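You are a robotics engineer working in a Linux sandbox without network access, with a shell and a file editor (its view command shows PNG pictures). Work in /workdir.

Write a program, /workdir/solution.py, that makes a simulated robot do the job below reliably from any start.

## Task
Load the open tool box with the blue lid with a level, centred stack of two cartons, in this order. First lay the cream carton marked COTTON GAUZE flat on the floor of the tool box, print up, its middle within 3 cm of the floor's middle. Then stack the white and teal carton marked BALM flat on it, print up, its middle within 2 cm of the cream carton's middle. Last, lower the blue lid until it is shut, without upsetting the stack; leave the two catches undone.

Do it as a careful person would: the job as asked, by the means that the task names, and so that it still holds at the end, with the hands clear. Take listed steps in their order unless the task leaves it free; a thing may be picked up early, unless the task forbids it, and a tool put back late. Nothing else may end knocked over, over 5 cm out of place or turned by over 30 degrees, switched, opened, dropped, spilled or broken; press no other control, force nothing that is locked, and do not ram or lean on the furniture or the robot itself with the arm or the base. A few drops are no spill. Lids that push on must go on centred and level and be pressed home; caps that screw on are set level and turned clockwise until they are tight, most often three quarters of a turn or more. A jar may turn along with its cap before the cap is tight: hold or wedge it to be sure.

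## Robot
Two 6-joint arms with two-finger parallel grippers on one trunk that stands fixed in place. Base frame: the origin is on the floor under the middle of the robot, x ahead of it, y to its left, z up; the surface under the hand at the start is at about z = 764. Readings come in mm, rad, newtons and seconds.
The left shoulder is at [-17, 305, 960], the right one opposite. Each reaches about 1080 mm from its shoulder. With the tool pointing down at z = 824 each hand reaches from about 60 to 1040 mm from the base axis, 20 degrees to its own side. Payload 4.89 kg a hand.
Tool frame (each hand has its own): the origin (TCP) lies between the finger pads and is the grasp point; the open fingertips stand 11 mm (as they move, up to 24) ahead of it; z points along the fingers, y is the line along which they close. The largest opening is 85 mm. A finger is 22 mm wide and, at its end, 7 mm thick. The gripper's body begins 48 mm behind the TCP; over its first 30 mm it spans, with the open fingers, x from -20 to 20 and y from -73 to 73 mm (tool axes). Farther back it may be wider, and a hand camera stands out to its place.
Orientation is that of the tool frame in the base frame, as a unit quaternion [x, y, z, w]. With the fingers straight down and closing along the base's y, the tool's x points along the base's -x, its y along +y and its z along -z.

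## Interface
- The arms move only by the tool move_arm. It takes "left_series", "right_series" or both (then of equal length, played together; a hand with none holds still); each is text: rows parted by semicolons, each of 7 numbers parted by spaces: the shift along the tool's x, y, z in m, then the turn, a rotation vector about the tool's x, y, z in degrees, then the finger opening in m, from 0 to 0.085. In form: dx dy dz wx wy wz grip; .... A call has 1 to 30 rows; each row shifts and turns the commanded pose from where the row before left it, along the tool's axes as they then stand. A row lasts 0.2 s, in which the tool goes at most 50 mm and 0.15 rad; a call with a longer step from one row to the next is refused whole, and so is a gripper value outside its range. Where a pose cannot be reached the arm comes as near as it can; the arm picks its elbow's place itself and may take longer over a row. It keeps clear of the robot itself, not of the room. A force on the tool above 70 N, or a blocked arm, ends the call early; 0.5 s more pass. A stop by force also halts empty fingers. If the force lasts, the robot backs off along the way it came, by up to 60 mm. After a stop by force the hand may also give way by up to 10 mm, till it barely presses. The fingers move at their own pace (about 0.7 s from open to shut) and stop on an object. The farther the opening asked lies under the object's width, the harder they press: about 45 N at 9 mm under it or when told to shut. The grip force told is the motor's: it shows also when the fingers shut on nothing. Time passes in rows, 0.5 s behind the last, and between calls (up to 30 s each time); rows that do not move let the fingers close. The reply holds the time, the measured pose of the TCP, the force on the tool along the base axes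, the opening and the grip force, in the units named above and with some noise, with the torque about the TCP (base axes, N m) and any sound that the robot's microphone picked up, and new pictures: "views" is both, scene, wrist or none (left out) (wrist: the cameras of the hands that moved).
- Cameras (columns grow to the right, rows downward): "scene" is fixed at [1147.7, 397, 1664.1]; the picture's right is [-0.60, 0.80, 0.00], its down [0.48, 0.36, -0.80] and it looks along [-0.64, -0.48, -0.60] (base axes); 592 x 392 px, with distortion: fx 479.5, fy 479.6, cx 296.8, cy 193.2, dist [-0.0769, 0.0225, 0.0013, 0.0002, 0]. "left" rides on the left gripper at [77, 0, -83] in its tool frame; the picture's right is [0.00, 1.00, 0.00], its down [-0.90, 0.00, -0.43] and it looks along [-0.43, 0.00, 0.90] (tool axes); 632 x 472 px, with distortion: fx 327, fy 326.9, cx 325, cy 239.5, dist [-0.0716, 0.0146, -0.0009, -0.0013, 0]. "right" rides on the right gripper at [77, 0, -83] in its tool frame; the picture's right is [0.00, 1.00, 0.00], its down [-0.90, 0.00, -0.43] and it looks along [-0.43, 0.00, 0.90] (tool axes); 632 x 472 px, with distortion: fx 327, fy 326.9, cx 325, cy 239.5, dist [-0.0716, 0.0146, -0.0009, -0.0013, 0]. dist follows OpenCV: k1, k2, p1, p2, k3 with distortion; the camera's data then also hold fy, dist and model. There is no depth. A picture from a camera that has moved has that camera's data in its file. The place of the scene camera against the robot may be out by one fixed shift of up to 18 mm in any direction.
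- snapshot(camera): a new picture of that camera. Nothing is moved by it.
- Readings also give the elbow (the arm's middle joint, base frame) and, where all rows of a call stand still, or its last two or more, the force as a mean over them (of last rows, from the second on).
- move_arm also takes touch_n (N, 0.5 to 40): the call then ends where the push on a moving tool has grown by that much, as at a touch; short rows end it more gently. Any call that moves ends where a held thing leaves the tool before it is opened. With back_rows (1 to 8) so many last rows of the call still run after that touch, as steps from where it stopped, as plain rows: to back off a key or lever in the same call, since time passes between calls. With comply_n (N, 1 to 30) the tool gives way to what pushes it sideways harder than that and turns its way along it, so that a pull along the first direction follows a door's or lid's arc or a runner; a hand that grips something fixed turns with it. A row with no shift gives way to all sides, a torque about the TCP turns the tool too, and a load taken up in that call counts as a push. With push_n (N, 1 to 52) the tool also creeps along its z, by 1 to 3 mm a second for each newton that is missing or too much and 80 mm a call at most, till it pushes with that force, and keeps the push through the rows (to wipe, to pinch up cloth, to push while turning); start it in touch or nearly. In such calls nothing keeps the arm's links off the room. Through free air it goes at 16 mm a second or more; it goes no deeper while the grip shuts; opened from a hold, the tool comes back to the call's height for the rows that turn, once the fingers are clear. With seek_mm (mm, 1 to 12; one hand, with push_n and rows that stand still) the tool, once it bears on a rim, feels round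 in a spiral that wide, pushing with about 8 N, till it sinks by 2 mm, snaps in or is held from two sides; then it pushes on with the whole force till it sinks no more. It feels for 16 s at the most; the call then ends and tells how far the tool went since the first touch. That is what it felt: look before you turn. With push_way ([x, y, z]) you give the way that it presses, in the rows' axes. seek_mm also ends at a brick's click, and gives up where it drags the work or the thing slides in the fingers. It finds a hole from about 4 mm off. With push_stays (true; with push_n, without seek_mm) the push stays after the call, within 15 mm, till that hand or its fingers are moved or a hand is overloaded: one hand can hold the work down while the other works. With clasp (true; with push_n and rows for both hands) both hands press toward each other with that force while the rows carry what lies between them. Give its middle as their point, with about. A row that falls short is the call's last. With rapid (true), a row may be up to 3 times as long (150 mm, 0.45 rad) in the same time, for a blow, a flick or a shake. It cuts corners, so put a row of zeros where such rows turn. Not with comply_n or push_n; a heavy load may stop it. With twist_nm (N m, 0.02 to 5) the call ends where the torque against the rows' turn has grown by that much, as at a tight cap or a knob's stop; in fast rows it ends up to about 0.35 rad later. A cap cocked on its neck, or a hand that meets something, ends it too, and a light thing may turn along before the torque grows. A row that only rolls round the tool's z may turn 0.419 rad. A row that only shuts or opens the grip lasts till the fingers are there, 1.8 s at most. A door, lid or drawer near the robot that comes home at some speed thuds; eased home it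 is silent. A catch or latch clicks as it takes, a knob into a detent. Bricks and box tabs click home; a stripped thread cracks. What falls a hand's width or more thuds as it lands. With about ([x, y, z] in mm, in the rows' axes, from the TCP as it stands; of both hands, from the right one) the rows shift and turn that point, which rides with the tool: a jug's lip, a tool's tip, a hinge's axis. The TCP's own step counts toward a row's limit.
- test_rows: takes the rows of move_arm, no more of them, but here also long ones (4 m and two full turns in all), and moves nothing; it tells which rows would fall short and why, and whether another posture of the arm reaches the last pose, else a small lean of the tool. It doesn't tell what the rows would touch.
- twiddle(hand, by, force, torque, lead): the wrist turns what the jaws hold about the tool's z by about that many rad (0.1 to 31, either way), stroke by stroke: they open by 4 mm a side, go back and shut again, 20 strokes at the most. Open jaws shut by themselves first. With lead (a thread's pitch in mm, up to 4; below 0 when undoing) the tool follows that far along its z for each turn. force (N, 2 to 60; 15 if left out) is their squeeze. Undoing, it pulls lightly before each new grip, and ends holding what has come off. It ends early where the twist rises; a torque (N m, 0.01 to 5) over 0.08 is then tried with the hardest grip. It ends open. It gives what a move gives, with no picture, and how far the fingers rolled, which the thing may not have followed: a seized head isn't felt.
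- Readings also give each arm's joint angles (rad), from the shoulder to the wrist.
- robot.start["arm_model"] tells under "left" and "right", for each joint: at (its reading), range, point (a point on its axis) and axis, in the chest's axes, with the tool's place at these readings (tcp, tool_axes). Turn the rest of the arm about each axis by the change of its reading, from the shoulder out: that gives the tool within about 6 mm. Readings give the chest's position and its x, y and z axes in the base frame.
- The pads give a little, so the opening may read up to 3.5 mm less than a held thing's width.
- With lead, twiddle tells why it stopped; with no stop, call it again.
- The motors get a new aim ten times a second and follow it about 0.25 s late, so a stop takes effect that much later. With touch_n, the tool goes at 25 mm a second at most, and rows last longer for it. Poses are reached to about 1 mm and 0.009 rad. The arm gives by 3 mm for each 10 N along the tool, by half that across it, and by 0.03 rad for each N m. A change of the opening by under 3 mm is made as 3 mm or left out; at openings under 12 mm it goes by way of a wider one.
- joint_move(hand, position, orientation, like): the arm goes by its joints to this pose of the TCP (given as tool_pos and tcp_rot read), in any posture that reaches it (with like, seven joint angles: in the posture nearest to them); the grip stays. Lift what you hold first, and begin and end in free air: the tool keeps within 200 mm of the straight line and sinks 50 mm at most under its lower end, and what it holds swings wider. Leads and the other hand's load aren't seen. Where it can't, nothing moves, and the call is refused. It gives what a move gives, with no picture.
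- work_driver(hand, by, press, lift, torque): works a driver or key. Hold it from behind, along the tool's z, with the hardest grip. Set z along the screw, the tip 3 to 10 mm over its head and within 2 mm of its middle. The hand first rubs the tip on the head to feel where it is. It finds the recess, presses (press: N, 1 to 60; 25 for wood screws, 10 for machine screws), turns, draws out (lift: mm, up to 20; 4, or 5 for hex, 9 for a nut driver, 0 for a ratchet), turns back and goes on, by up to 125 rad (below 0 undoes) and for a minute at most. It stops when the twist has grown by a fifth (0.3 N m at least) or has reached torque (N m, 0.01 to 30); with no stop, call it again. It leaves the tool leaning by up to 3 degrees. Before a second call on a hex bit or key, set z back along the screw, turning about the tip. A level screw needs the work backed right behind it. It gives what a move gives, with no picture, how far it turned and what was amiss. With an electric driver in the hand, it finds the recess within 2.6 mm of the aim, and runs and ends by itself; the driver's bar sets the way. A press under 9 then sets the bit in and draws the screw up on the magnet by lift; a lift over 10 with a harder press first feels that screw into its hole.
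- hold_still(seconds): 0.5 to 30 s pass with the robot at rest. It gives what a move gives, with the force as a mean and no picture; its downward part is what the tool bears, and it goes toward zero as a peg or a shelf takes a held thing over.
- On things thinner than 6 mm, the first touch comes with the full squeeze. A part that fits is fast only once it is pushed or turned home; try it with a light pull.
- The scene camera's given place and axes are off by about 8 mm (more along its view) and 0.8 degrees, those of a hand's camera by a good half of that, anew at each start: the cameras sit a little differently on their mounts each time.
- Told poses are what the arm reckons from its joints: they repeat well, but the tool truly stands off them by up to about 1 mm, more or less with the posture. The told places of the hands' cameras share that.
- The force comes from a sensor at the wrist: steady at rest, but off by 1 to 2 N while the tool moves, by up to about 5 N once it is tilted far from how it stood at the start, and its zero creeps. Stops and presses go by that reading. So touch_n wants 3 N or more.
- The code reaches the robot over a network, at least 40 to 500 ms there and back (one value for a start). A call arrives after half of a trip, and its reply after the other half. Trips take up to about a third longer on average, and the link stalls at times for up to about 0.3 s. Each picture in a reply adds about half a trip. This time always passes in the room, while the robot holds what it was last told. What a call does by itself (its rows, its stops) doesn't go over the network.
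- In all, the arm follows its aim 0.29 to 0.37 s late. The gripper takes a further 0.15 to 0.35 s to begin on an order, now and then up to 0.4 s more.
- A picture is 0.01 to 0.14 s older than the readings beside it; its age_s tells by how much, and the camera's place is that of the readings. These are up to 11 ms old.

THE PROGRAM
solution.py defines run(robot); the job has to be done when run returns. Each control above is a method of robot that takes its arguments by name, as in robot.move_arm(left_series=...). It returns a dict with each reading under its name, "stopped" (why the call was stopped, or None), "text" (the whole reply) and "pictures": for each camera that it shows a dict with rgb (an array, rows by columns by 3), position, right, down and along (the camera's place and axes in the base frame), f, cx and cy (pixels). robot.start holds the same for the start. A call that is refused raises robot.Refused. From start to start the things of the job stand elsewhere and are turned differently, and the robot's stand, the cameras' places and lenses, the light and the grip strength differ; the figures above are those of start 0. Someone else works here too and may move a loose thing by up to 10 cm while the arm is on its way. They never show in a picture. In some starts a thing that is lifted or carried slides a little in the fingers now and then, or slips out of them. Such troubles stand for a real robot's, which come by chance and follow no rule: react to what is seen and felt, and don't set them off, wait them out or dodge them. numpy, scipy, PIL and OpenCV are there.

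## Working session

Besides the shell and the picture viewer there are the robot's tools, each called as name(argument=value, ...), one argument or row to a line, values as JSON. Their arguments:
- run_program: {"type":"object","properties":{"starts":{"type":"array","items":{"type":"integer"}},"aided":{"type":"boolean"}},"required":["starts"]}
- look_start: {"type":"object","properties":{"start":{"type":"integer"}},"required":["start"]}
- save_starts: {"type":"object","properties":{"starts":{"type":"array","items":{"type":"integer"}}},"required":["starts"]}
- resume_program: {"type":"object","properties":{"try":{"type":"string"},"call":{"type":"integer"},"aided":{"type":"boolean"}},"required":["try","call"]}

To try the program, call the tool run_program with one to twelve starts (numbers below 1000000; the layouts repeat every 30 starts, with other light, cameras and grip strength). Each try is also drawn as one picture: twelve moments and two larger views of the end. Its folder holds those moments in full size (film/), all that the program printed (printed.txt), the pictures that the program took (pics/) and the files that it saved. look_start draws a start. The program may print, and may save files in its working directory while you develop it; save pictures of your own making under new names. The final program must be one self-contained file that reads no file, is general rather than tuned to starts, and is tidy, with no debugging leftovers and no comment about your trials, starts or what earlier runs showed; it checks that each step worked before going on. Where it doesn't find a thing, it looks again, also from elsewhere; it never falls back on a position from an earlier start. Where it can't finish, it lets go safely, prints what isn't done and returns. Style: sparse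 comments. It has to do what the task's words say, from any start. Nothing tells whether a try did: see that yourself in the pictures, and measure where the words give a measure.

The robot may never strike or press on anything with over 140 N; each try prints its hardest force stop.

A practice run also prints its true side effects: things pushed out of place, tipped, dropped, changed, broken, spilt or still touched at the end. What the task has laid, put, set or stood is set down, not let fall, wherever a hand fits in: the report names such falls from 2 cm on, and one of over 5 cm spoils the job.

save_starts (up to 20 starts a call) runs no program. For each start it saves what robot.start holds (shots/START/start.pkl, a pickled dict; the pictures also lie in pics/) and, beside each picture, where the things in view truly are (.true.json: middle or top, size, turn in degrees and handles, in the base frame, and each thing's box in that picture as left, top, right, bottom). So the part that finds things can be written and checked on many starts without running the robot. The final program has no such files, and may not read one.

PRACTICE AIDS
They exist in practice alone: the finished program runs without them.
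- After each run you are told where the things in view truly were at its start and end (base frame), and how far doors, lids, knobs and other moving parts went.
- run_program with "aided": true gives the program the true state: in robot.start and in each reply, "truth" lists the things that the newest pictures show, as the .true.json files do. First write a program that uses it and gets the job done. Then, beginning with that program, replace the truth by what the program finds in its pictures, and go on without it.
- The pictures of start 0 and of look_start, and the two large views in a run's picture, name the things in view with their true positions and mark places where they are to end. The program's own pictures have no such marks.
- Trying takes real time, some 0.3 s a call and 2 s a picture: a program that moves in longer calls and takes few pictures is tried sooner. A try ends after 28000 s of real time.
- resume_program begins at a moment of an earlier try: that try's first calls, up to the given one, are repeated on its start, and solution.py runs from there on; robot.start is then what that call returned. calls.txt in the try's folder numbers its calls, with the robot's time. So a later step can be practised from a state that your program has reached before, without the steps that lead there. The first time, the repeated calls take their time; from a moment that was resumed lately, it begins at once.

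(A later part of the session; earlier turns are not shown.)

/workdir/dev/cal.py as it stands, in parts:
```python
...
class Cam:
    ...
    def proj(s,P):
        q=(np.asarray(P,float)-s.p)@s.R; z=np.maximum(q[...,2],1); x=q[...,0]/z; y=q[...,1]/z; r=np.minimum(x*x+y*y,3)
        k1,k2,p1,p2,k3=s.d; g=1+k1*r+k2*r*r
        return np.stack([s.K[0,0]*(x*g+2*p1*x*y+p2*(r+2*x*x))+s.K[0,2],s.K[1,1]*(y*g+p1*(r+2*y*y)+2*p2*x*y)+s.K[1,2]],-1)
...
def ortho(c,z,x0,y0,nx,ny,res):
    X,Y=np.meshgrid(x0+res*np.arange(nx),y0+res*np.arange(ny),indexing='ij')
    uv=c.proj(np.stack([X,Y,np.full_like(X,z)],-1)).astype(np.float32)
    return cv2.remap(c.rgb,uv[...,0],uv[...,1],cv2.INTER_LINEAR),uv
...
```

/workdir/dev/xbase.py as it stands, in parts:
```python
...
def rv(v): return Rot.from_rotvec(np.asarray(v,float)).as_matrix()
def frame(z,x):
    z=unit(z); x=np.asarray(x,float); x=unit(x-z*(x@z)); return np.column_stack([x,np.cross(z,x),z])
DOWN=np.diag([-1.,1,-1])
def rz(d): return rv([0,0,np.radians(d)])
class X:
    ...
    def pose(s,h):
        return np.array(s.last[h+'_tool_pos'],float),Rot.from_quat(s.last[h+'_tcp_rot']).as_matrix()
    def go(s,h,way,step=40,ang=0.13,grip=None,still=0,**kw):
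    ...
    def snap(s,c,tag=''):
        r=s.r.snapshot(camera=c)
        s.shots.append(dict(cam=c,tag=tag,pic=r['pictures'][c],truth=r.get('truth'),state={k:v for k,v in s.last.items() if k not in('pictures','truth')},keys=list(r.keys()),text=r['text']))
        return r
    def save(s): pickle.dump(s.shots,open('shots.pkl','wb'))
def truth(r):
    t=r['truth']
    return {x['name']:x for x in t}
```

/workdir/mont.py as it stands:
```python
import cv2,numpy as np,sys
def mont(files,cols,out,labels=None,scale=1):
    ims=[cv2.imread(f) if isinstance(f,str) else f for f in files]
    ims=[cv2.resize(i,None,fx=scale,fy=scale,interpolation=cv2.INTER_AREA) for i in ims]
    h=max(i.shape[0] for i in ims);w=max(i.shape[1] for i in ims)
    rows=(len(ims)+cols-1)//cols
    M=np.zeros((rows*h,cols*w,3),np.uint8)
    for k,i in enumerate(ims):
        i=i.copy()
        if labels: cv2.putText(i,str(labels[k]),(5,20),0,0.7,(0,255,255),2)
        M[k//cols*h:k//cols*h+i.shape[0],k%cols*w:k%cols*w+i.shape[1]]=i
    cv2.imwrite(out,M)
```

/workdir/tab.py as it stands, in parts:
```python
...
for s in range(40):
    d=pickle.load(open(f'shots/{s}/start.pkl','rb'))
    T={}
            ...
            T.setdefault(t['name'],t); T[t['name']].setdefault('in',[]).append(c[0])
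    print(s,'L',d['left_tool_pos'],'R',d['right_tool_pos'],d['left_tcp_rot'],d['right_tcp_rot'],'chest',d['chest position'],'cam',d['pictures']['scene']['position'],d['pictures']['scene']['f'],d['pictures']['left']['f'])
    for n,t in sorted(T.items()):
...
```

```bash
cd /workdir; cat > dev/ov.py <<'E'
import sys; sys.path.insert(0,'/workdir/dev'); sys.path.insert(0,'/workdir')
from cal import *
from mont import mont
S=pickle.load(open('runs/003_start0/shots.pkl','rb'))
v=np.load('/tmp/corr0L.npy')
L=[Cam(s['pic'],v) for s in S if s['cam']=='left']
B=rz(169); O=np.array([684,-231,764.])
def rr(a,b0,b1,r):
    P=[]
    for cx,cy,a0 in[(a-r,b1-r,0),(-a+r,b1-r,90),(-a+r,b0+r,180),(a-r,b0+r,270)]:
        for t in np.radians(a0+np.linspace(0,90,5)): P.append([cx+r*np.cos(t),cy+r*np.sin(t)])
    return np.array(P+P[:1])
def lid(P,ang): return (P-[0,106,124])@rv([-np.radians(ang),0,0]).T+[0,106,124]
def draw(c,curves,k=2):
    im=cv2.resize(((c.rgb[...,::-1]/255.)**0.7*255).astype(np.uint8),None,fx=k,fy=k,interpolation=cv2.INTER_CUBIC)
    for P,col in curves:
        Q=np.concatenate([np.linspace(a,b,12) for a,b in zip(P[:-1],P[1:])])
        uv=(c.proj(Q@B.T+O)+0.5)*k-0.5
        cv2.polylines(im,[np.round(uv*16).astype(np.int32)],False,col,1,cv2.LINE_AA,4)
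    return im
def z(P,h): return np.c_[P,np.full(len(P),h)]
C=[(z(rr(200,-100,100,14),124),(0,255,0)),(z(rr(195,-95,95,14),0),(0,255,255)),(lid(z(rr(200,-100,100,14),124),105),(0,0,255)),(lid(z(rr(200,-100,100,14),170),105),(255,0,255))]
if __name__=='__main__':
    mont([draw(L[i],C)[y:y+760,x:x+900] for i,x,y in((6,0,0),(10,330,184),(11,0,184),(12,200,100))],2,'/tmp/a.png')
E
python3 dev/ov.py
```

```text
(no output)
```

View /tmp/a.png

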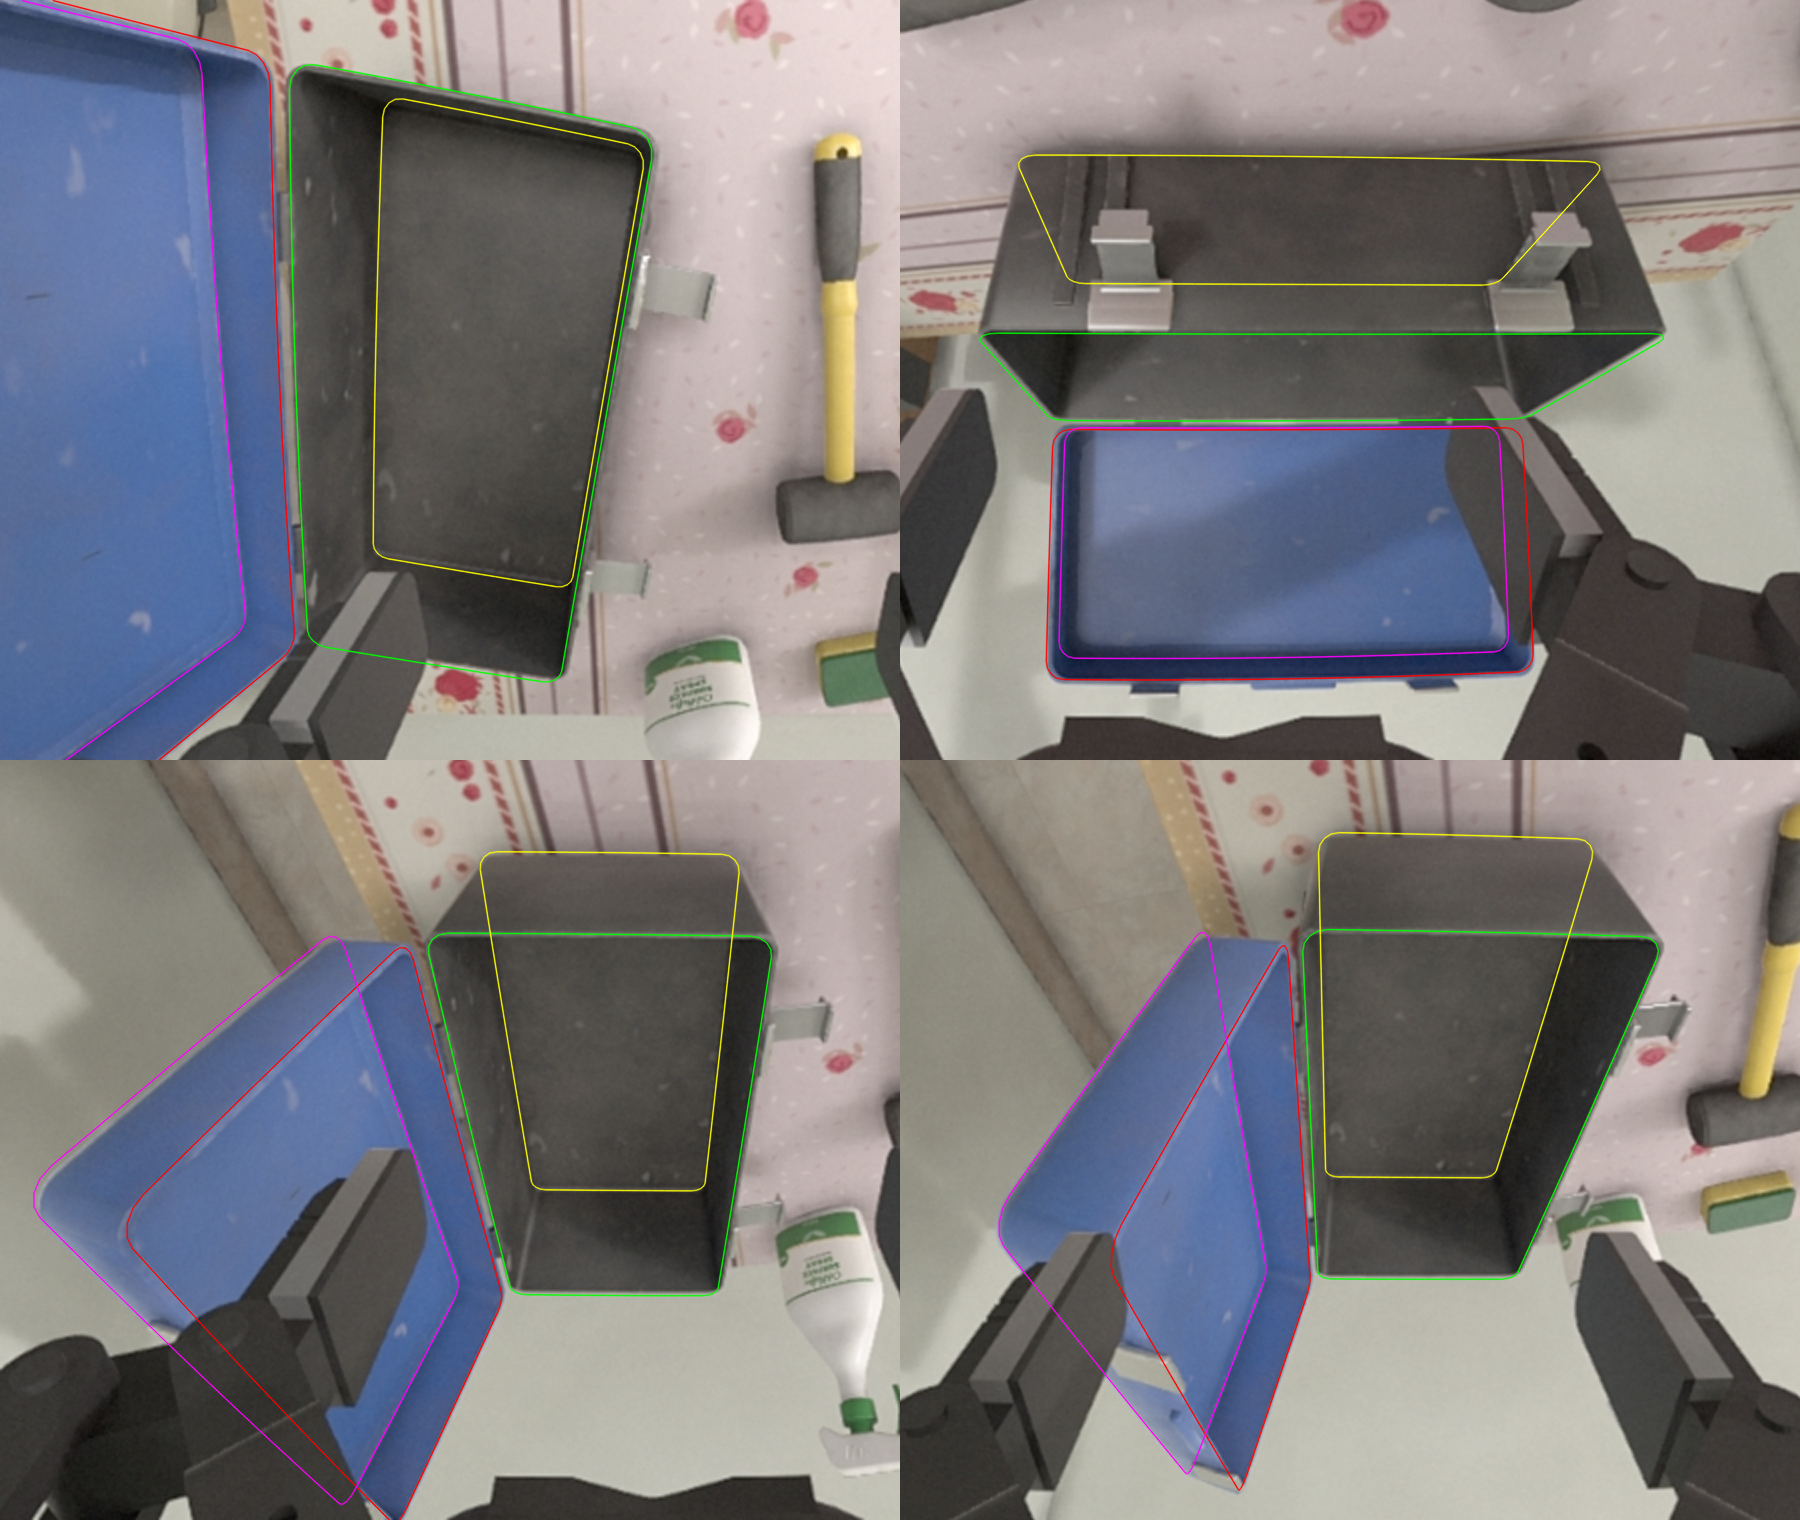

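```bash
cd /workdir; cat dev/xbase.py > solution.py; cat >> solution.py <<'E'
def run(robot):
    x=X(robot); T=truth(robot.start)
    B=rz(T['tool box']['yaw']); O=np.array(T['tool box']['top'])-[0,0,4]
    def lid(P,ang): return ((np.array(P,float)-[0,106,124])@rv([-np.radians(ang),0,0]).T+[0,106,124])@B.T+O
    # look at the left gripper with the right camera
    x.go('right',[([420,-260,1150],DOWN)])
    x.go('left',[([450,130,1100],DOWN)])
    x.go('right',[([470,-100,1190],frame([0,1,-0.0],[0,0,-1]))],still=2)
    x.snap('right','g0')
    x.go('left',[([450,130,1100],rz(90)@DOWN)],still=2); x.snap('right','g90')
    x.go('left',[([450,130,1100],rz(90)@DOWN)],still=6,grip=40); x.snap('right','g90h')
    x.go('left',[([450,130,1100],rz(90)@DOWN)],still=6,grip=0); x.snap('right','g90c')
    x.go('left',[([450,130,1100],rz(0)@DOWN)],still=2); x.snap('right','g0c')
    x.go('left',[([350,450,1200],DOWN)])
    R=B@frame([0,0,-1],[1,0,0])
    x.go('right',[([470,-260,1200],DOWN)],grip=0)
    p=lid([120,-75,170+25],105)
    x.go('right',[(p+[0,0,120],R),(p,R)],still=2)
    for a in range(105,0,-5):
        r=x.go('right',[(lid([120,-75,170+14],a),R)],step=8,still=3)
        s=x.snap('scene')
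        now=truth(s)['tool box lid']['now']
        print(a,now,r['right_tool_pos'],r['right_wrist_force'],r.get('right_mean force'),[l for l in r['text'].split('\n') if 'sound' in l or 'hear' in l])
        if now<2: print(r['text']);break
    x.go('right',[(x.pose('right')[0]+[0,0,80],R)])
    x.save()
E
```

```text
(no output)
```

run_program(
  starts=[0],
  aided=true,
)

```text
start 0: the program ran to its end; ended at 80 s after 58 calls; force stops 2, the hardest at 81 N; side effects: spray tipped; tool box tipped; spray on the floor; spray was pushed out of place; tool box was pushed out of place; mallet was pushed out of place; picture: runs/004_start0/film.png
truly, at the start (base frame, mm): gauze box middle [273.0, 6.0, 786.0], turned -90.0 degrees; tool box top [684.0, -231.0, 768.0], turned 169.0 degrees; balm box middle [265.0, 250.0, 784.0], turned -90.0 degrees; tool box lid middle [651.0, -403.0, 983.0], turned to 105.0 degrees (shut 0.0, open 105.0); right tool box catch middle [599.0, -78.0, 855.0], turned to 100.0 degrees (shut 0.0, open 100.0)
truly, at the end (base frame, mm): gauze box middle [273.0, 6.0, 786.0], turned -90.0 degrees; tool box top [947.0, -114.0, 837.0], turned 111.0 degrees; balm box middle [265.0, 250.0, 784.0], turned -90.0 degrees; tool box lid middle [689.0, -211.0, 862.0], turned to 105.0 degrees (shut 0.0, open 105.0); right tool box catch middle [936.0, 2.0, 994.0], turned to 100.0 degrees (shut 0.0, open 100.0); tool box middle [908.0, -128.0, 877.0], turned 111.0 degrees; rubber mallet middle [761.0, 21.0, 793.0], turned 48.0 degrees; left tool box catch middle [1016.0, -207.0, 994.0], turned to 100.0 degrees (shut 0.0, open 100.0)
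truly, parts that move: tool box lid turns from 0 (shut) to 105 (open) degrees: 105 at the start, 105 to 105 on the way, 105 at the end; right tool box catch turns from 0 (shut) to 100 (open) degrees: 100 at the start, 100 to 100 on the way, 100 at the end; spray bottle trigger turns from 0 (shut) to 20 (open) degrees: -0 at the start, -0 to -0 on the way, -0 at the end; left tool box catch turns from 0 (shut) to 100 (open) degrees: 100 at the start, 100 to 100 on the way, 100 at the end
STOP stopped in row 9 (right hand): the force on the tool passed its limit at 70 N (the readings are from after the stop); the commanded pose is now the measured one
STOP stopped in row 6 (right hand): the force on the tool passed its limit at 81 N (the readings are from after the stop); the commanded pose is now the measured one
105 105.0 [525.9, -425.5, 1089.7] [-1.5, 1.2, 5.6] None []
100 105.0 [528.5, -403.2, 1059.7] [-4.2, -3.6, 12.2] [-3.64, -3.64, 12.13] []
95 105.0 [531.4, -386.2, 1064.0] [-4.8, -5.4, 14.7] [-4.94, -4.92, 14.44] []
90 105.0 [534.7, -370.8, 1068.9] [-5.9, -3.4, 15.3] [-5.59, -3.65, 15.28] []
85 105.0 [538.1, -355.4, 1074.4] [-2.6, -5.4, 16.7] [-1.8, -5.59, 17.13] []
80 105.0 [540.5, -339.7, 1077.9] [-2.8, -6.3, 18.6] [-3.04, -6.17, 18.46] []
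75 105.0 [546.8, -325.7, 1084.3] [3.1, -12.4, 30.3] [3.25, -12.41, 29.95] []
70 105.0 [542.9, -303.8, 1072.3] [-6.1, -5.3, 18.4] [-6.44, -4.69, 18.34] []
65 105.0 [550.5, -290.7, 1079.7] [-7.7, -5.1, 23.6] [-7.46, -5.21, 23.62] []
60 105.0 [553.1, -274.5, 1071.8] [-3.4, -5.2, 17.2] [-4.03, -4.88, 17.47] []
55 105.0 [556.5, -259.0, 1072.7] [-6.8, -7.9, 21.1] [-6.8, -7.68, 21.1] []
50 105.0 [558.4, -241.7, 1064.1] [-8.9, -4.4, 18.7] [-8.69, -4.77, 19.6] []
45 105.0 [562.3, -228.4, 1056.7] [-8.1, -4.7, 15.3] [-7.85, -4.36, 15.31] []
40 105.0 [565.0, -213.8, 1048.4] [-7.3, -3.4, 12.2] [-6.9, -3.23, 11.92] []
35 105.0 [567.6, -199.8, 1040.5] [-6.5, -2.6, 11.1] [-6.85, -2.17, 10.59] []
30 105.0 [570.5, -188.1, 1029.4] [-5.8, -2.0, 8.6] [-6.12, -1.71, 8.54] []
25 105.0 [572.8, -176.0, 1018.1] [-6.1, -3.9, 6.4] [-6.48, -3.47, 6.62] []
20 105.0 [573.7, -164.8, 1006.6] [-9.1, -2.6, 6.6] [-9.26, -2.79, 7.0] []
15 105.0 [576.7, -156.5, 992.6] [-7.9, -3.2, 5.2] [-8.38, -3.29, 5.16] []
10 105.0 [578.3, -147.0, 977.0] [-5.9, -2.3, 3.1] [-6.59, -2.26, 3.21] []
5 105.0 [580.5, -139.9, 962.8] [-3.5, -0.4, 1.2] [-3.67, -0.28, 1.21] ['heard: thud']
```

```bash
cd /workdir; ls runs/004_start0/film; python3 -c "
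from mont import *
import pickle
S=pickle.load(open('runs/004_start0/shots.pkl','rb'))
L=[s for s in S if s['cam']=='right']
M=[s for s in S if s['cam']=='scene']
mont([((s['pic']['rgb'][...,::-1]/255.)**0.5*255).astype(np.uint8) for s in L]+[M[0]['pic']['rgb'][...,::-1]],3,'/tmp/a.png',[s['tag'] for s in L]+['s'],0.8)
"
```

```text
00_0s.png
01_14s.png
02_33s.png
03_38s.png
04_42s.png
05_49s.png
06_54s.png
07_61s.png
08_65s.png
09_70s.png
10_76s.png
11_80s.png
```

View /workdir/runs/004_start0/film.png

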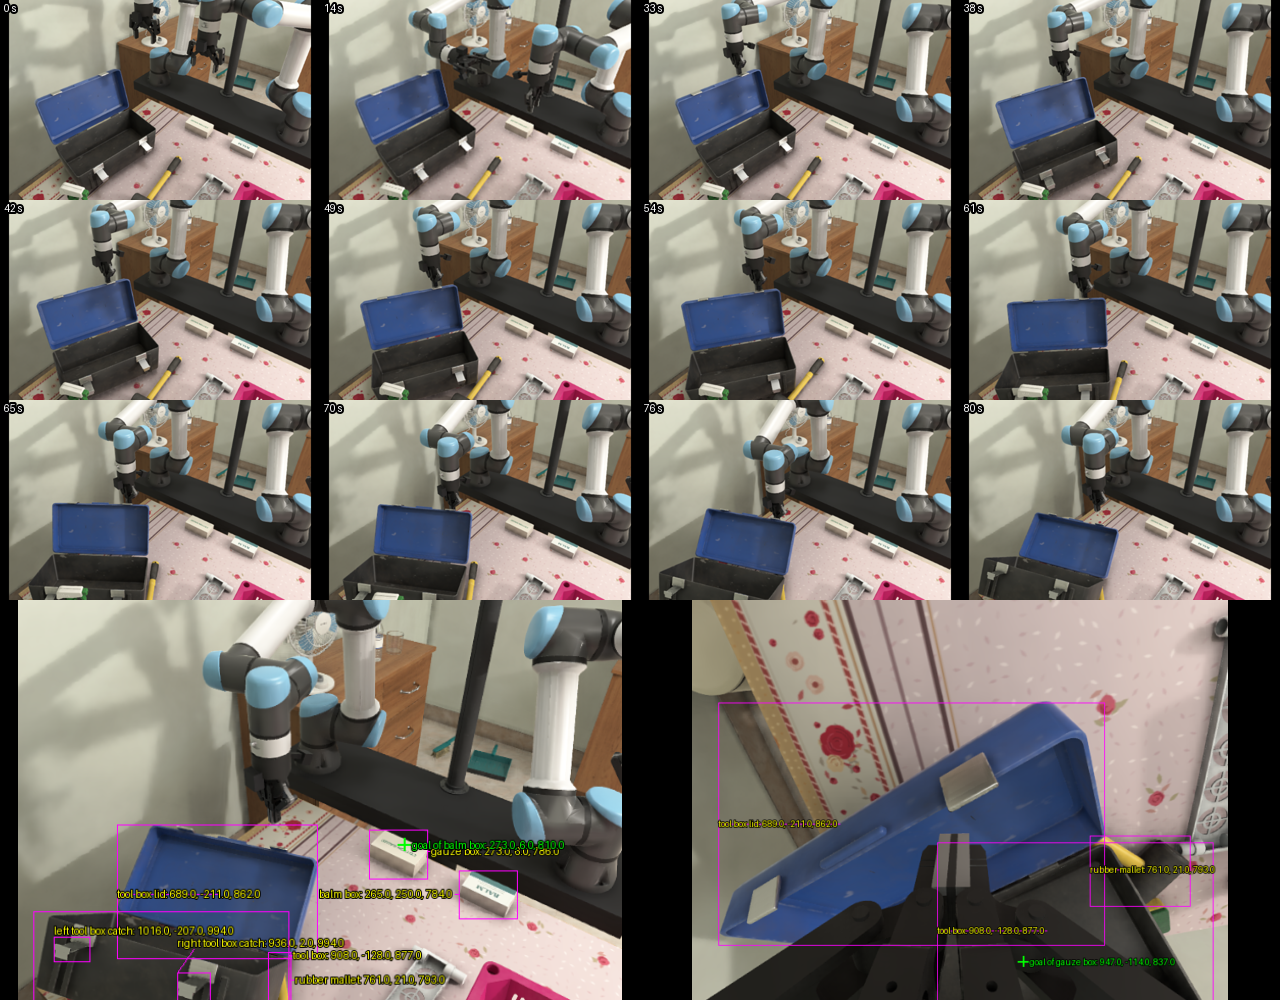

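View /tmp/a.png

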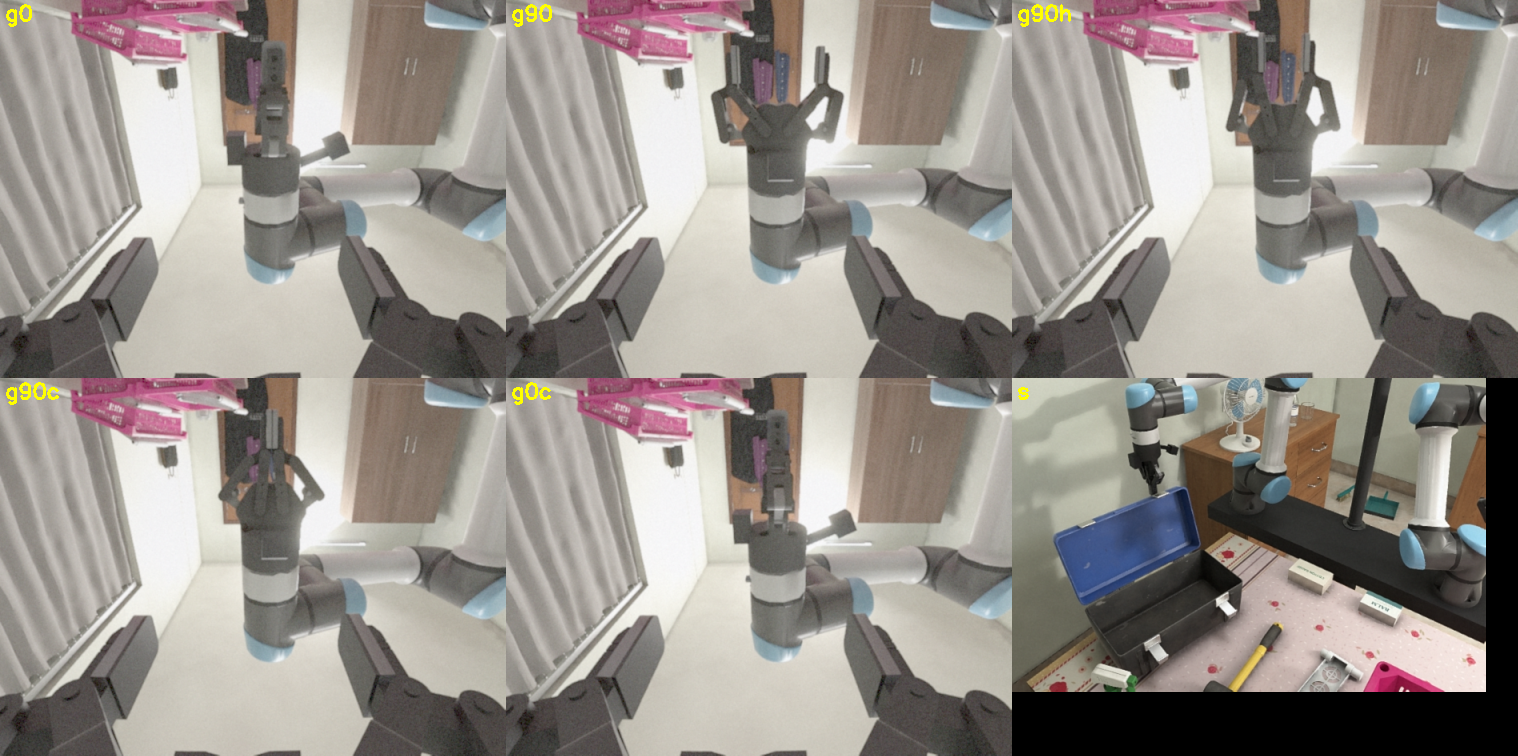

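```bash
cd /workdir; cat > dev/gr.py <<'E'
import sys; sys.path.insert(0,'/workdir/dev'); sys.path.insert(0,'/workdir')
from cal import *
from mont import mont
S=[s for s in pickle.load(open('runs/004_start0/shots.pkl','rb')) if s['cam']=='right']
out=[]
for s in S:
    c=Cam(s['pic']); p=np.array(s['state']['left_tool_pos']); R=Rot.from_quat(s['state']['left_tcp_rot']).as_matrix()
    ax=1 if '90' in s['tag'] else 0
    k=2.5
    U,W=np.meshgrid(np.arange(-110,110,1/k),np.arange(-160,40,1/k))
    P=p+U[...,None]*R[:,ax]+W[...,None]*R[:,2]
    uv=c.proj(P).astype(np.float32)
    im=cv2.remap(((c.rgb[...,::-1]/255.)**0.6*255).astype(np.uint8),uv[...,0],uv[...,1],cv2.INTER_CUBIC)
    for u in range(-100,101,20):
        cv2.line(im,(int((u+110)*k),0),(int((u+110)*k),999),(0,0,255) if u==0 else (0,200,0),1); cv2.putText(im,str(u),(int((u+110)*k)+2,490),0,0.4,(0,0,0),1)
    for w in range(-140,41,20):
        cv2.line(im,(0,int((w+160)*k)),(999,int((w+160)*k)),(0,0,255) if w==0 else (0,200,0),1); cv2.putText(im,str(w),(2,int((w+160)*k)-2),0,0.4,(0,0,0),1)
    out.append(im); print(s['tag'],s['state']['left_opening'])
mont(out,3,'/tmp/a.png',[s['tag'] for s in S])
E
python3 dev/gr.py
```

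```text
g0 85.2
g90 85.2
g90h 40.4
g90c 0.0
g0c 0.0
```

View /tmp/a.png

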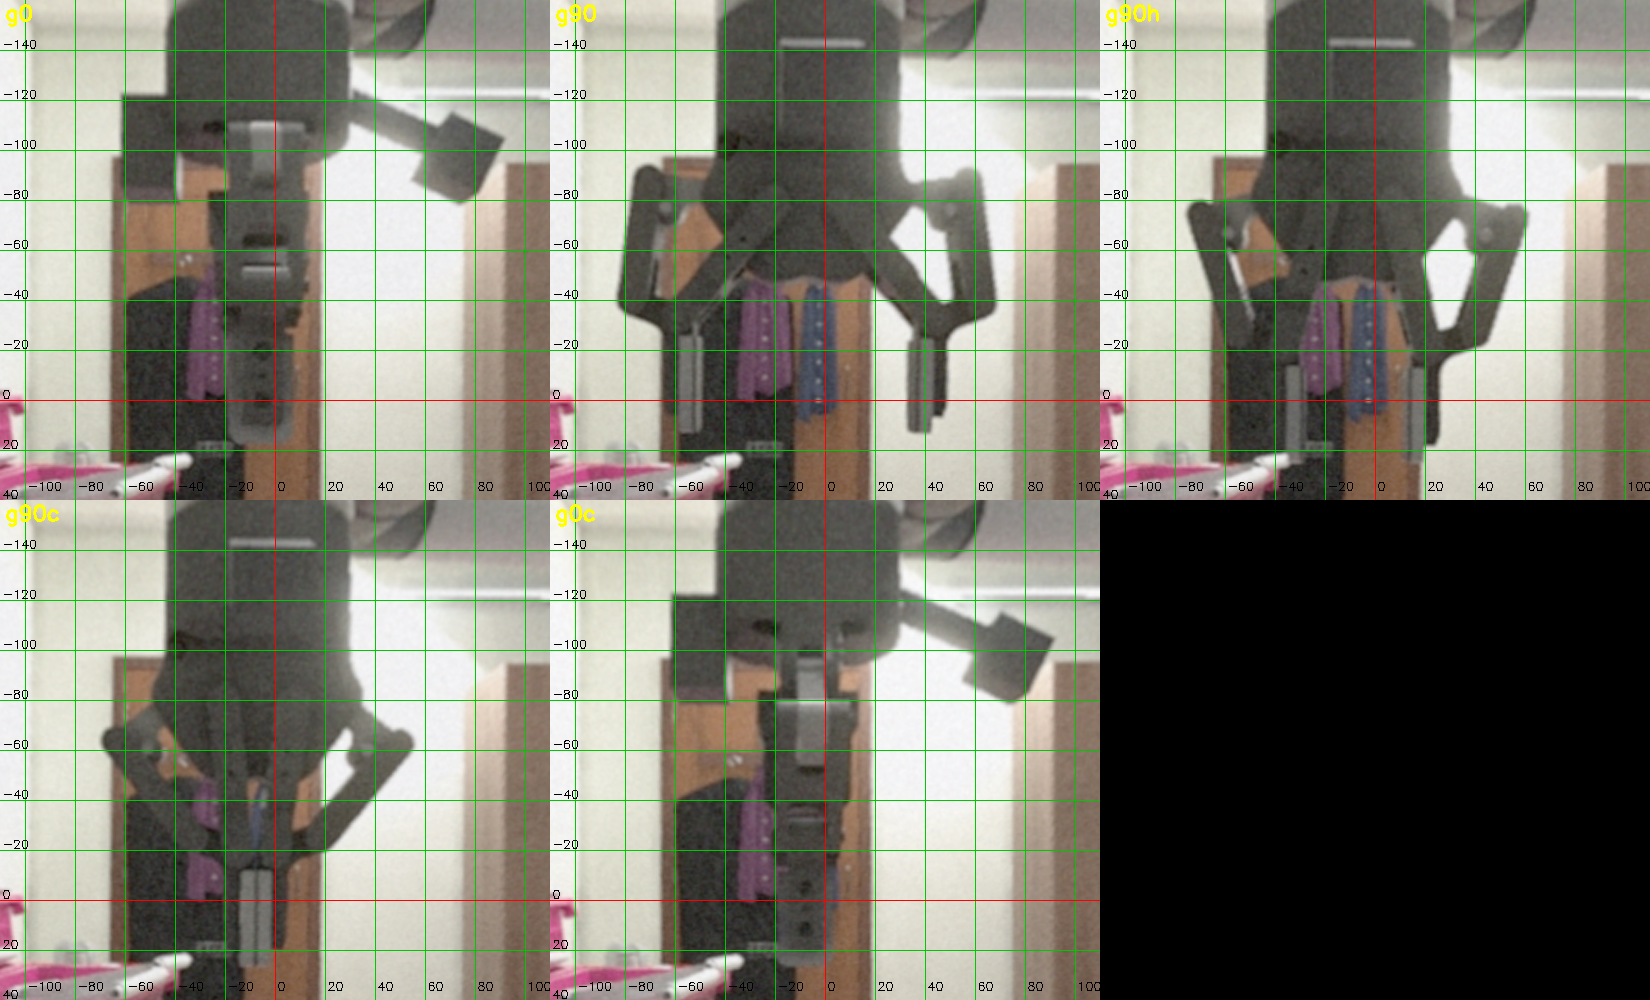

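```bash
cd /workdir; cat dev/xbase.py > solution.py; cat >> solution.py <<'E'
def run(robot):
    x=X(robot); T=truth(robot.start)
    B=rz(T['tool box']['yaw']); O=np.array(T['tool box']['top'])-[0,0,4]
    def lid(P,ang): return ((np.array(P,float)-[0,106,124])@rv([-np.radians(ang),0,0]).T+[0,106,124])@B.T+O
    def Rl(a): return B@rv([-np.radians(a),0,0])@frame([0,1,0],[1,0,0])
    x.go('left',[([350,450,1200],DOWN)])
    x.go('right',[(lid([64,-170,147],105),Rl(105))],still=2)
    x.go('right',[(lid([64,-88,147],105),Rl(105))],step=10,still=4,touch_n=5)
    for a in range(105,24,-5):
        r=x.go('right',[(lid([64,-88,147],a),Rl(a))],step=6,still=3,touch_n=12)
        s=x.snap('scene')
        t=truth(s); now=t['tool box lid']['now']
        print(a,now,t['tool box']['top'],r['right_tool_pos'],r['right_wrist_force'],r.get('right_mean force'),[l for l in r['text'].split('\n') if 'heard' in l])
        if r['stopped']: break
    x.save()
E
```

```text
(no output)
```

run_program(
  starts=[0,4,12],
  aided=true,
)

```text
start 0: the program crashed; ended at 13 s after 5 calls; force stops 0; side effects: none; picture: runs/005_start0/film.png
truly, at the start (base frame, mm): gauze box middle [273.0, 6.0, 786.0], turned -90.0 degrees; tool box top [684.0, -231.0, 768.0], turned 169.0 degrees; balm box middle [265.0, 250.0, 784.0], turned -90.0 degrees; tool box lid middle [651.0, -403.0, 983.0], turned to 105.0 degrees (shut 0.0, open 105.0); right tool box catch middle [599.0, -78.0, 855.0], turned to 100.0 degrees (shut 0.0, open 100.0)
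truly, at the end (base frame, mm): gauze box middle [273.0, 6.0, 786.0], turned -90.0 degrees; tool box top [684.0, -231.0, 768.0], turned 169.0 degrees; balm box middle [265.0, 250.0, 784.0], turned -90.0 degrees; tool box lid middle [651.0, -403.0, 983.0], turned to 105.0 degrees (shut 0.0, open 105.0); tool box middle [684.0, -231.0, 825.0], turned 169.0 degrees; right tool box catch middle [599.0, -78.0, 855.0], turned to 100.0 degrees (shut 0.0, open 100.0); left tool box catch middle [819.0, -120.0, 855.0], turned to 100.0 degrees (shut 0.0, open 100.0)
truly, parts that move: tool box lid turns from 0 (shut) to 105 (open) degrees: 105 at the start, 105 to 105 on the way, 105 at the end; right tool box catch turns from 0 (shut) to 100 (open) degrees: 100 at the start, 100 to 100 on the way, 100 at the end; left tool box catch turns from 0 (shut) to 100 (open) degrees: 100 at the start, 100 to 100 on the way, 100 at the end
Traceback (most recent call last):
  File "solution.py", line 50, in run
    print(a,now,t['tool box']['top'],r['right_tool_pos'],r['right_wrist_force'],r.get('right_mean force'),[l for l in r['text'].split('\n') if 'heard' in l])
                ~~~~~~~~~~~~~^^^^^^^
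KeyError: 'top'

start 4: the program crashed; ended at 11 s after 5 calls; force stops 0; side effects: none; picture: runs/005_start4/film.png
truly, at the start (base frame, mm): gauze box middle [280.0, 192.0, 786.0], turned -90.0 degrees; tool box top [580.0, -11.0, 768.0], turned 180.0 degrees; balm box middle [266.0, 46.0, 784.0], turned -90.0 degrees; tool box lid middle [580.0, -186.0, 983.0], turned to 105.0 degrees (shut 0.0, open 105.0); right tool box catch middle [468.0, 124.0, 855.0], turned to 100.0 degrees (shut 0.0, open 100.0)
truly, at the end (base frame, mm): gauze box middle [280.0, 192.0, 786.0], turned -90.0 degrees; tool box top [580.0, -11.0, 768.0], turned 180.0 degrees; balm box middle [266.0, 46.0, 784.0], turned -90.0 degrees; tool box lid middle [580.0, -186.0, 983.0], turned to 105.0 degrees (shut 0.0, open 105.0); tool box middle [580.0, -11.0, 825.0], turned 180.0 degrees; right tool box catch middle [468.0, 124.0, 855.0], turned to 100.0 degrees (shut 0.0, open 100.0); left tool box catch middle [692.0, 123.0, 855.0], turned to 100.0 degrees (shut 0.0, open 100.0)
truly, parts that move: tool box lid turns from 0 (shut) to 105 (open) degrees: 105 at the start, 105 to 105 on the way, 105 at the end; right tool box catch turns from 0 (shut) to 100 (open) degrees: 100 at the start, 100 to 100 on the way, 100 at the end; left tool box catch turns from 0 (shut) to 100 (open) degrees: 100 at the start, 100 to 100 on the way, 100 at the end
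Traceback (most recent call last):
  File "solution.py", line 50, in run
    print(a,now,t['tool box']['top'],r['right_tool_pos'],r['right_wrist_force'],r.get('right_mean force'),[l for l in r['text'].split('\n') if 'heard' in l])
                ~~~~~~~~~~~~~^^^^^^^
KeyError: 'top'

start 12: the program crashed; ended at 11 s after 5 calls; force stops 0; side effects: none; picture: runs/005_start12/film.png
truly, at the start (base frame, mm): gauze box middle [283.0, -55.0, 786.0], turned -90.0 degrees; tool box top [614.0, -35.0, 768.0], turned -169.0 degrees; balm box middle [352.0, 380.0, 784.0], turned -90.0 degrees; tool box lid middle [649.0, -206.0, 983.0], turned to 105.0 degrees (shut 0.0, open 105.0)
truly, at the end (base frame, mm): gauze box middle [283.0, -55.0, 786.0], turned -90.0 degrees; tool box top [614.0, -35.0, 768.0], turned -169.0 degrees; balm box middle [352.0, 380.0, 784.0], turned -90.0 degrees; tool box lid middle [649.0, -206.0, 983.0], turned to 105.0 degrees (shut 0.0, open 105.0); tool box middle [614.0, -35.0, 825.0], turned -169.0 degrees; right tool box catch middle [477.0, 75.0, 855.0], turned to 100.0 degrees (shut 0.0, open 100.0); left tool box catch middle [697.0, 119.0, 855.0], turned to 100.0 degrees (shut 0.0, open 100.0)
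truly, parts that move: tool box lid turns from 0 (shut) to 105 (open) degrees: 105 at the start, 105 to 105 on the way, 105 at the end; right tool box catch turns from 0 (shut) to 100 (open) degrees: 100 at the start, 100 to 100 on the way, 100 at the end; left tool box catch turns from 0 (shut) to 100 (open) degrees: 100 at the start, 100 to 100 on the way, 100 at the end
Traceback (most recent call last):
  File "solution.py", line 50, in run
    print(a,now,t['tool box']['top'],r['right_tool_pos'],r['right_wrist_force'],r.get('right_mean force'),[l for l in r['text'].split('\n') if 'heard' in l])
                ~~~~~~~~~~~~~^^^^^^^
KeyError: 'top'
```

```bash
cd /workdir; python3 - <<'E'
for f in('dev/xbase.py','solution.py'):
    s=open(f).read()
    s=s.replace("    return {x['name']:x for x in t}","    o={}\n    for x in t: o.setdefault(x['name'],{}).update(x)\n    return o")
    open(f,'w').write(s)
E
```

```text
(no output)
```

run_program(
  starts=[0,12],
  aided=true,
)

```text
start 0: the program ran to its end; ended at 51 s after 37 calls; force stops 0; side effects: tool box lid is still touched; picture: runs/006_start0/film.png
truly, at the start (base frame, mm): gauze box middle [273.0, 6.0, 786.0], turned -90.0 degrees; tool box top [684.0, -231.0, 768.0], turned 169.0 degrees; balm box middle [265.0, 250.0, 784.0], turned -90.0 degrees; tool box lid middle [651.0, -403.0, 983.0], turned to 105.0 degrees (shut 0.0, open 105.0); right tool box catch middle [599.0, -78.0, 855.0], turned to 100.0 degrees (shut 0.0, open 100.0)
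truly, at the end (base frame, mm): gauze box middle [273.0, 6.0, 786.0], turned -90.0 degrees; tool box top [684.0, -231.0, 768.0], turned 169.0 degrees; balm box middle [265.0, 250.0, 784.0], turned -90.0 degrees; tool box lid middle [681.0, -248.0, 964.0], turned to 19.3 degrees (shut 0.0, open 105.0); right tool box catch middle [599.0, -78.0, 855.0], turned to 100.0 degrees (shut 0.0, open 100.0); tool box middle [684.0, -231.0, 826.0], turned 169.0 degrees; left tool box catch middle [819.0, -119.0, 855.0], turned to 100.0 degrees (shut 0.0, open 100.0); rubber mallet middle [660.0, 50.0, 793.0], turned 6.0 degrees; spray bottle trigger middle [967.0, -16.0, 989.0], turned to -0.0 degrees (shut 0.0, open 20.0); spray bottle middle [980.0, -50.0, 899.0], turned -70.0 degrees; white foot panel middle [670.0, 229.0, 778.0], turned 86.0 degrees
truly, parts that move: tool box lid turns from 0 (shut) to 105 (open) degrees: 105 at the start, 19.3 to 105 on the way, 19.3 at the end; right tool box catch turns from 0 (shut) to 100 (open) degrees: 100 at the start, 100 to 100 on the way, 100 at the end; left tool box catch turns from 0 (shut) to 100 (open) degrees: 100 at the start, 100 to 100 on the way, 100 at the end; spray bottle trigger turns from 0 (shut) to 20 (open) degrees: -0 at the start, -0 to -0 on the way, -0 at the end
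105 105.0 [684.0, -231.0, 768.0] [587.1, -394.0, 1069.4] [-0.8, 0.2, 0.5] [-0.69, 0.15, 0.69] []
100 103.0 [684.0, -231.0, 768.0] [590.3, -378.4, 1075.4] [-1.0, -1.9, -0.3] [-1.07, -1.52, -0.62] []
95 97.9 [684.0, -231.0, 768.0] [593.4, -361.8, 1079.0] [-0.6, -1.5, 0.9] [-0.87, -1.39, 0.76] []
90 92.9 [684.0, -231.0, 768.0] [596.6, -345.5, 1082.1] [-0.5, -0.3, -0.7] [-0.74, -0.53, -0.17] []
85 87.9 [684.0, -231.0, 768.0] [599.9, -328.9, 1083.4] [-0.5, -0.3, 0.6] [-0.4, -0.55, 0.82] []
80 82.8 [684.0, -231.0, 768.0] [602.6, -311.9, 1082.8] [0.8, 0.4, 0.2] [1.02, 0.2, 0.05] []
75 77.8 [684.0, -231.0, 768.0] [606.5, -295.3, 1081.6] [0.3, 0.8, 0.3] [0.6, 0.65, 0.25] []
70 72.7 [684.0, -231.0, 768.0] [609.9, -278.2, 1078.4] [0.7, 0.9, 0.3] [0.58, 0.61, 0.69] []
65 67.8 [684.0, -231.0, 768.0] [612.4, -263.0, 1073.1] [0.8, 1.4, 0.7] [0.71, 1.16, 0.47] []
60 54.5 [684.0, -231.0, 768.0] [615.6, -247.5, 1068.0] [0.4, 2.3, 0.4] [0.27, 2.06, 0.22] []
55 49.2 [684.0, -231.0, 768.0] [619.2, -232.2, 1059.9] [0.9, 1.9, -0.4] [0.63, 2.01, -0.37] []
50 44.3 [684.0, -231.0, 768.0] [620.8, -217.5, 1051.3] [1.1, 1.7, -1.0] [0.94, 1.72, -0.96] []
45 39.3 [684.0, -231.0, 768.0] [623.9, -203.9, 1041.5] [1.7, 1.7, -0.9] [1.43, 1.84, -0.78] []
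40 34.3 [684.0, -231.0, 768.0] [626.7, -191.7, 1030.2] [1.3, 1.8, -1.1] [1.21, 1.7, -1.25] []
35 29.2 [684.0, -231.0, 768.0] [628.8, -179.7, 1017.9] [1.1, 3.4, -1.2] [1.19, 2.97, -1.05] []
30 24.4 [684.0, -231.0, 768.0] [630.9, -169.5, 1005.2] [1.5, 2.5, -1.2] [1.57, 2.16, -1.44] []
25 19.3 [684.0, -231.0, 768.0] [632.5, -159.7, 990.9] [2.4, 1.8, -2.3] [1.77, 2.34, -1.85] []

start 12: the program ran to its end; ended at 44 s after 37 calls; force stops 0; side effects: tool box lid is still touched; picture: runs/006_start12/film.png
truly, at the start (base frame, mm): gauze box middle [283.0, -55.0, 786.0], turned -90.0 degrees; tool box top [614.0, -35.0, 768.0], turned -169.0 degrees; balm box middle [352.0, 380.0, 784.0], turned -90.0 degrees; tool box lid middle [649.0, -206.0, 983.0], turned to 105.0 degrees (shut 0.0, open 105.0)
truly, at the end (base frame, mm): gauze box middle [283.0, -55.0, 786.0], turned -90.0 degrees; tool box top [614.0, -35.0, 768.0], turned -168.0 degrees; balm box middle [352.0, 380.0, 784.0], turned -90.0 degrees; tool box lid middle [617.0, -52.0, 964.0], turned to 19.4 degrees (shut 0.0, open 105.0); right tool box catch middle [477.0, 75.0, 855.0], turned to 100.0 degrees (shut 0.0, open 100.0); tool box middle [614.0, -35.0, 826.0], turned -168.0 degrees; left tool box catch middle [697.0, 119.0, 855.0], turned to 100.0 degrees (shut 0.0, open 100.0); rubber mallet middle [660.0, 250.0, 793.0], turned 6.0 degrees
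truly, parts that move: tool box lid turns from 0 (shut) to 105 (open) degrees: 105 at the start, 19.4 to 105 on the way, 19.4 at the end; right tool box catch turns from 0 (shut) to 100 (open) degrees: 100 at the start, 100 to 100 on the way, 100 at the end; left tool box catch turns from 0 (shut) to 100 (open) degrees: 100 at the start, 100 to 100 on the way, 100 at the end
105 105.0 [614.0, -35.0, 768.0] [584.7, -222.5, 1069.1] [-0.2, 0.4, -0.7] [-0.26, 0.32, -0.54] []
100 102.9 [614.0, -35.0, 768.0] [582.7, -206.3, 1075.3] [-0.7, -1.5, -1.4] [-0.78, -1.35, -1.5] []
95 98.0 [614.0, -35.0, 768.0] [579.0, -190.4, 1079.2] [-0.3, -1.7, -0.7] [-0.22, -1.28, -0.88] []
90 92.8 [614.0, -35.0, 768.0] [576.0, -173.6, 1082.6] [-0.1, -1.0, -0.4] [-0.03, -0.93, -0.54] []
85 87.8 [614.0, -35.0, 768.0] [571.8, -156.9, 1082.8] [0.3, -0.3, -0.4] [0.24, -0.45, -0.17] []
80 83.0 [614.0, -35.0, 768.0] [569.7, -140.7, 1083.2] [-0.4, -0.9, -0.4] [-0.51, -0.96, -0.53] []
75 77.8 [614.0, -35.0, 768.0] [565.6, -123.6, 1081.5] [0.2, -0.5, -0.8] [0.23, -0.4, -0.9] []
70 72.9 [614.0, -35.0, 768.0] [563.1, -107.5, 1078.0] [-0.2, 0.3, -1.1] [-0.33, 0.28, -0.98] []
65 67.6 [614.0, -35.0, 768.0] [559.3, -90.8, 1073.2] [-0.7, -0.2, -1.8] [-0.79, -0.07, -1.6] []
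60 54.3 [614.0, -35.0, 768.0] [556.9, -75.4, 1067.2] [-0.1, 0.5, -2.6] [-0.4, 0.36, -2.42] []
55 49.5 [614.0, -35.0, 768.0] [554.0, -60.9, 1060.7] [-1.0, 0.7, -2.1] [-1.25, 0.43, -2.39] []
50 44.2 [614.0, -35.0, 768.0] [550.3, -46.0, 1050.9] [-0.8, 0.9, -2.4] [-0.77, 1.02, -2.42] []
45 39.4 [614.0, -35.0, 768.0] [548.3, -32.5, 1041.7] [-1.0, -0.3, -3.2] [-1.0, 0.15, -3.02] []
40 34.2 [614.0, -35.0, 768.0] [545.7, -19.6, 1030.1] [-0.8, 0.7, -3.7] [-1.08, 0.54, -3.5] []
35 29.4 [614.0, -35.0, 768.0] [543.6, -8.3, 1018.0] [-2.9, 0.2, -2.8] [-2.35, 0.14, -2.85] []
30 24.3 [614.0, -35.0, 768.0] [541.6, 2.1, 1004.7] [-2.5, 0.8, -4.1] [-2.04, 0.71, -3.84] []
25 19.4 [614.0, -35.0, 768.0] [539.8, 11.8, 990.8] [-2.4, 0.5, -4.5] [-2.61, 0.24, -4.33] []
```

```bash
cd /workdir; cat > dev/room.py <<'E'
import sys; sys.path.insert(0,'/workdir/dev'); sys.path.insert(0,'/workdir')
from cal import *
from mont import mont
out=[];lab=[]
def grid(im,x0,y0,res,st):
    im=np.ascontiguousarray(im[...,::-1])
    for x in range(-2000,2001,st):
        cv2.line(im,(0,int((x-x0)/res)),(9999,int((x-x0)/res)),(0,200,0),1); cv2.putText(im,str(x),(2,int((x-x0)/res)-2),0,0.4,(0,0,255),1)
        cv2.line(im,(int((x-y0)/res),0),(int((x-y0)/res),9999),(0,200,0),1); cv2.putText(im,str(x),(int((x-y0)/res)+2,im.shape[0]-4),0,0.4,(0,0,255),1)
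    return im
for s in(3,0,27):
    d=pickle.load(open(f'shots/{s}/start.pkl','rb'))
    c=Cam(d['pictures']['right']); out.append(grid(ortho(c,0,-200,-1300,400,400,4)[0],-200,-1300,4,200)); lab.append(f'{s} z0')
for s in(9,26,5):
    d=pickle.load(open(f'shots/{s}/start.pkl','rb'))
    c=Cam(d['pictures']['scene']); out.append(grid(ortho(c,797,-200,-700,400,400,3.5)[0],-200,-700,3.5,200)); lab.append(f'{s} z797')
mont(out,3,'/tmp/a.png',lab)
E
python3 dev/room.py
```

```text
(no output)
```

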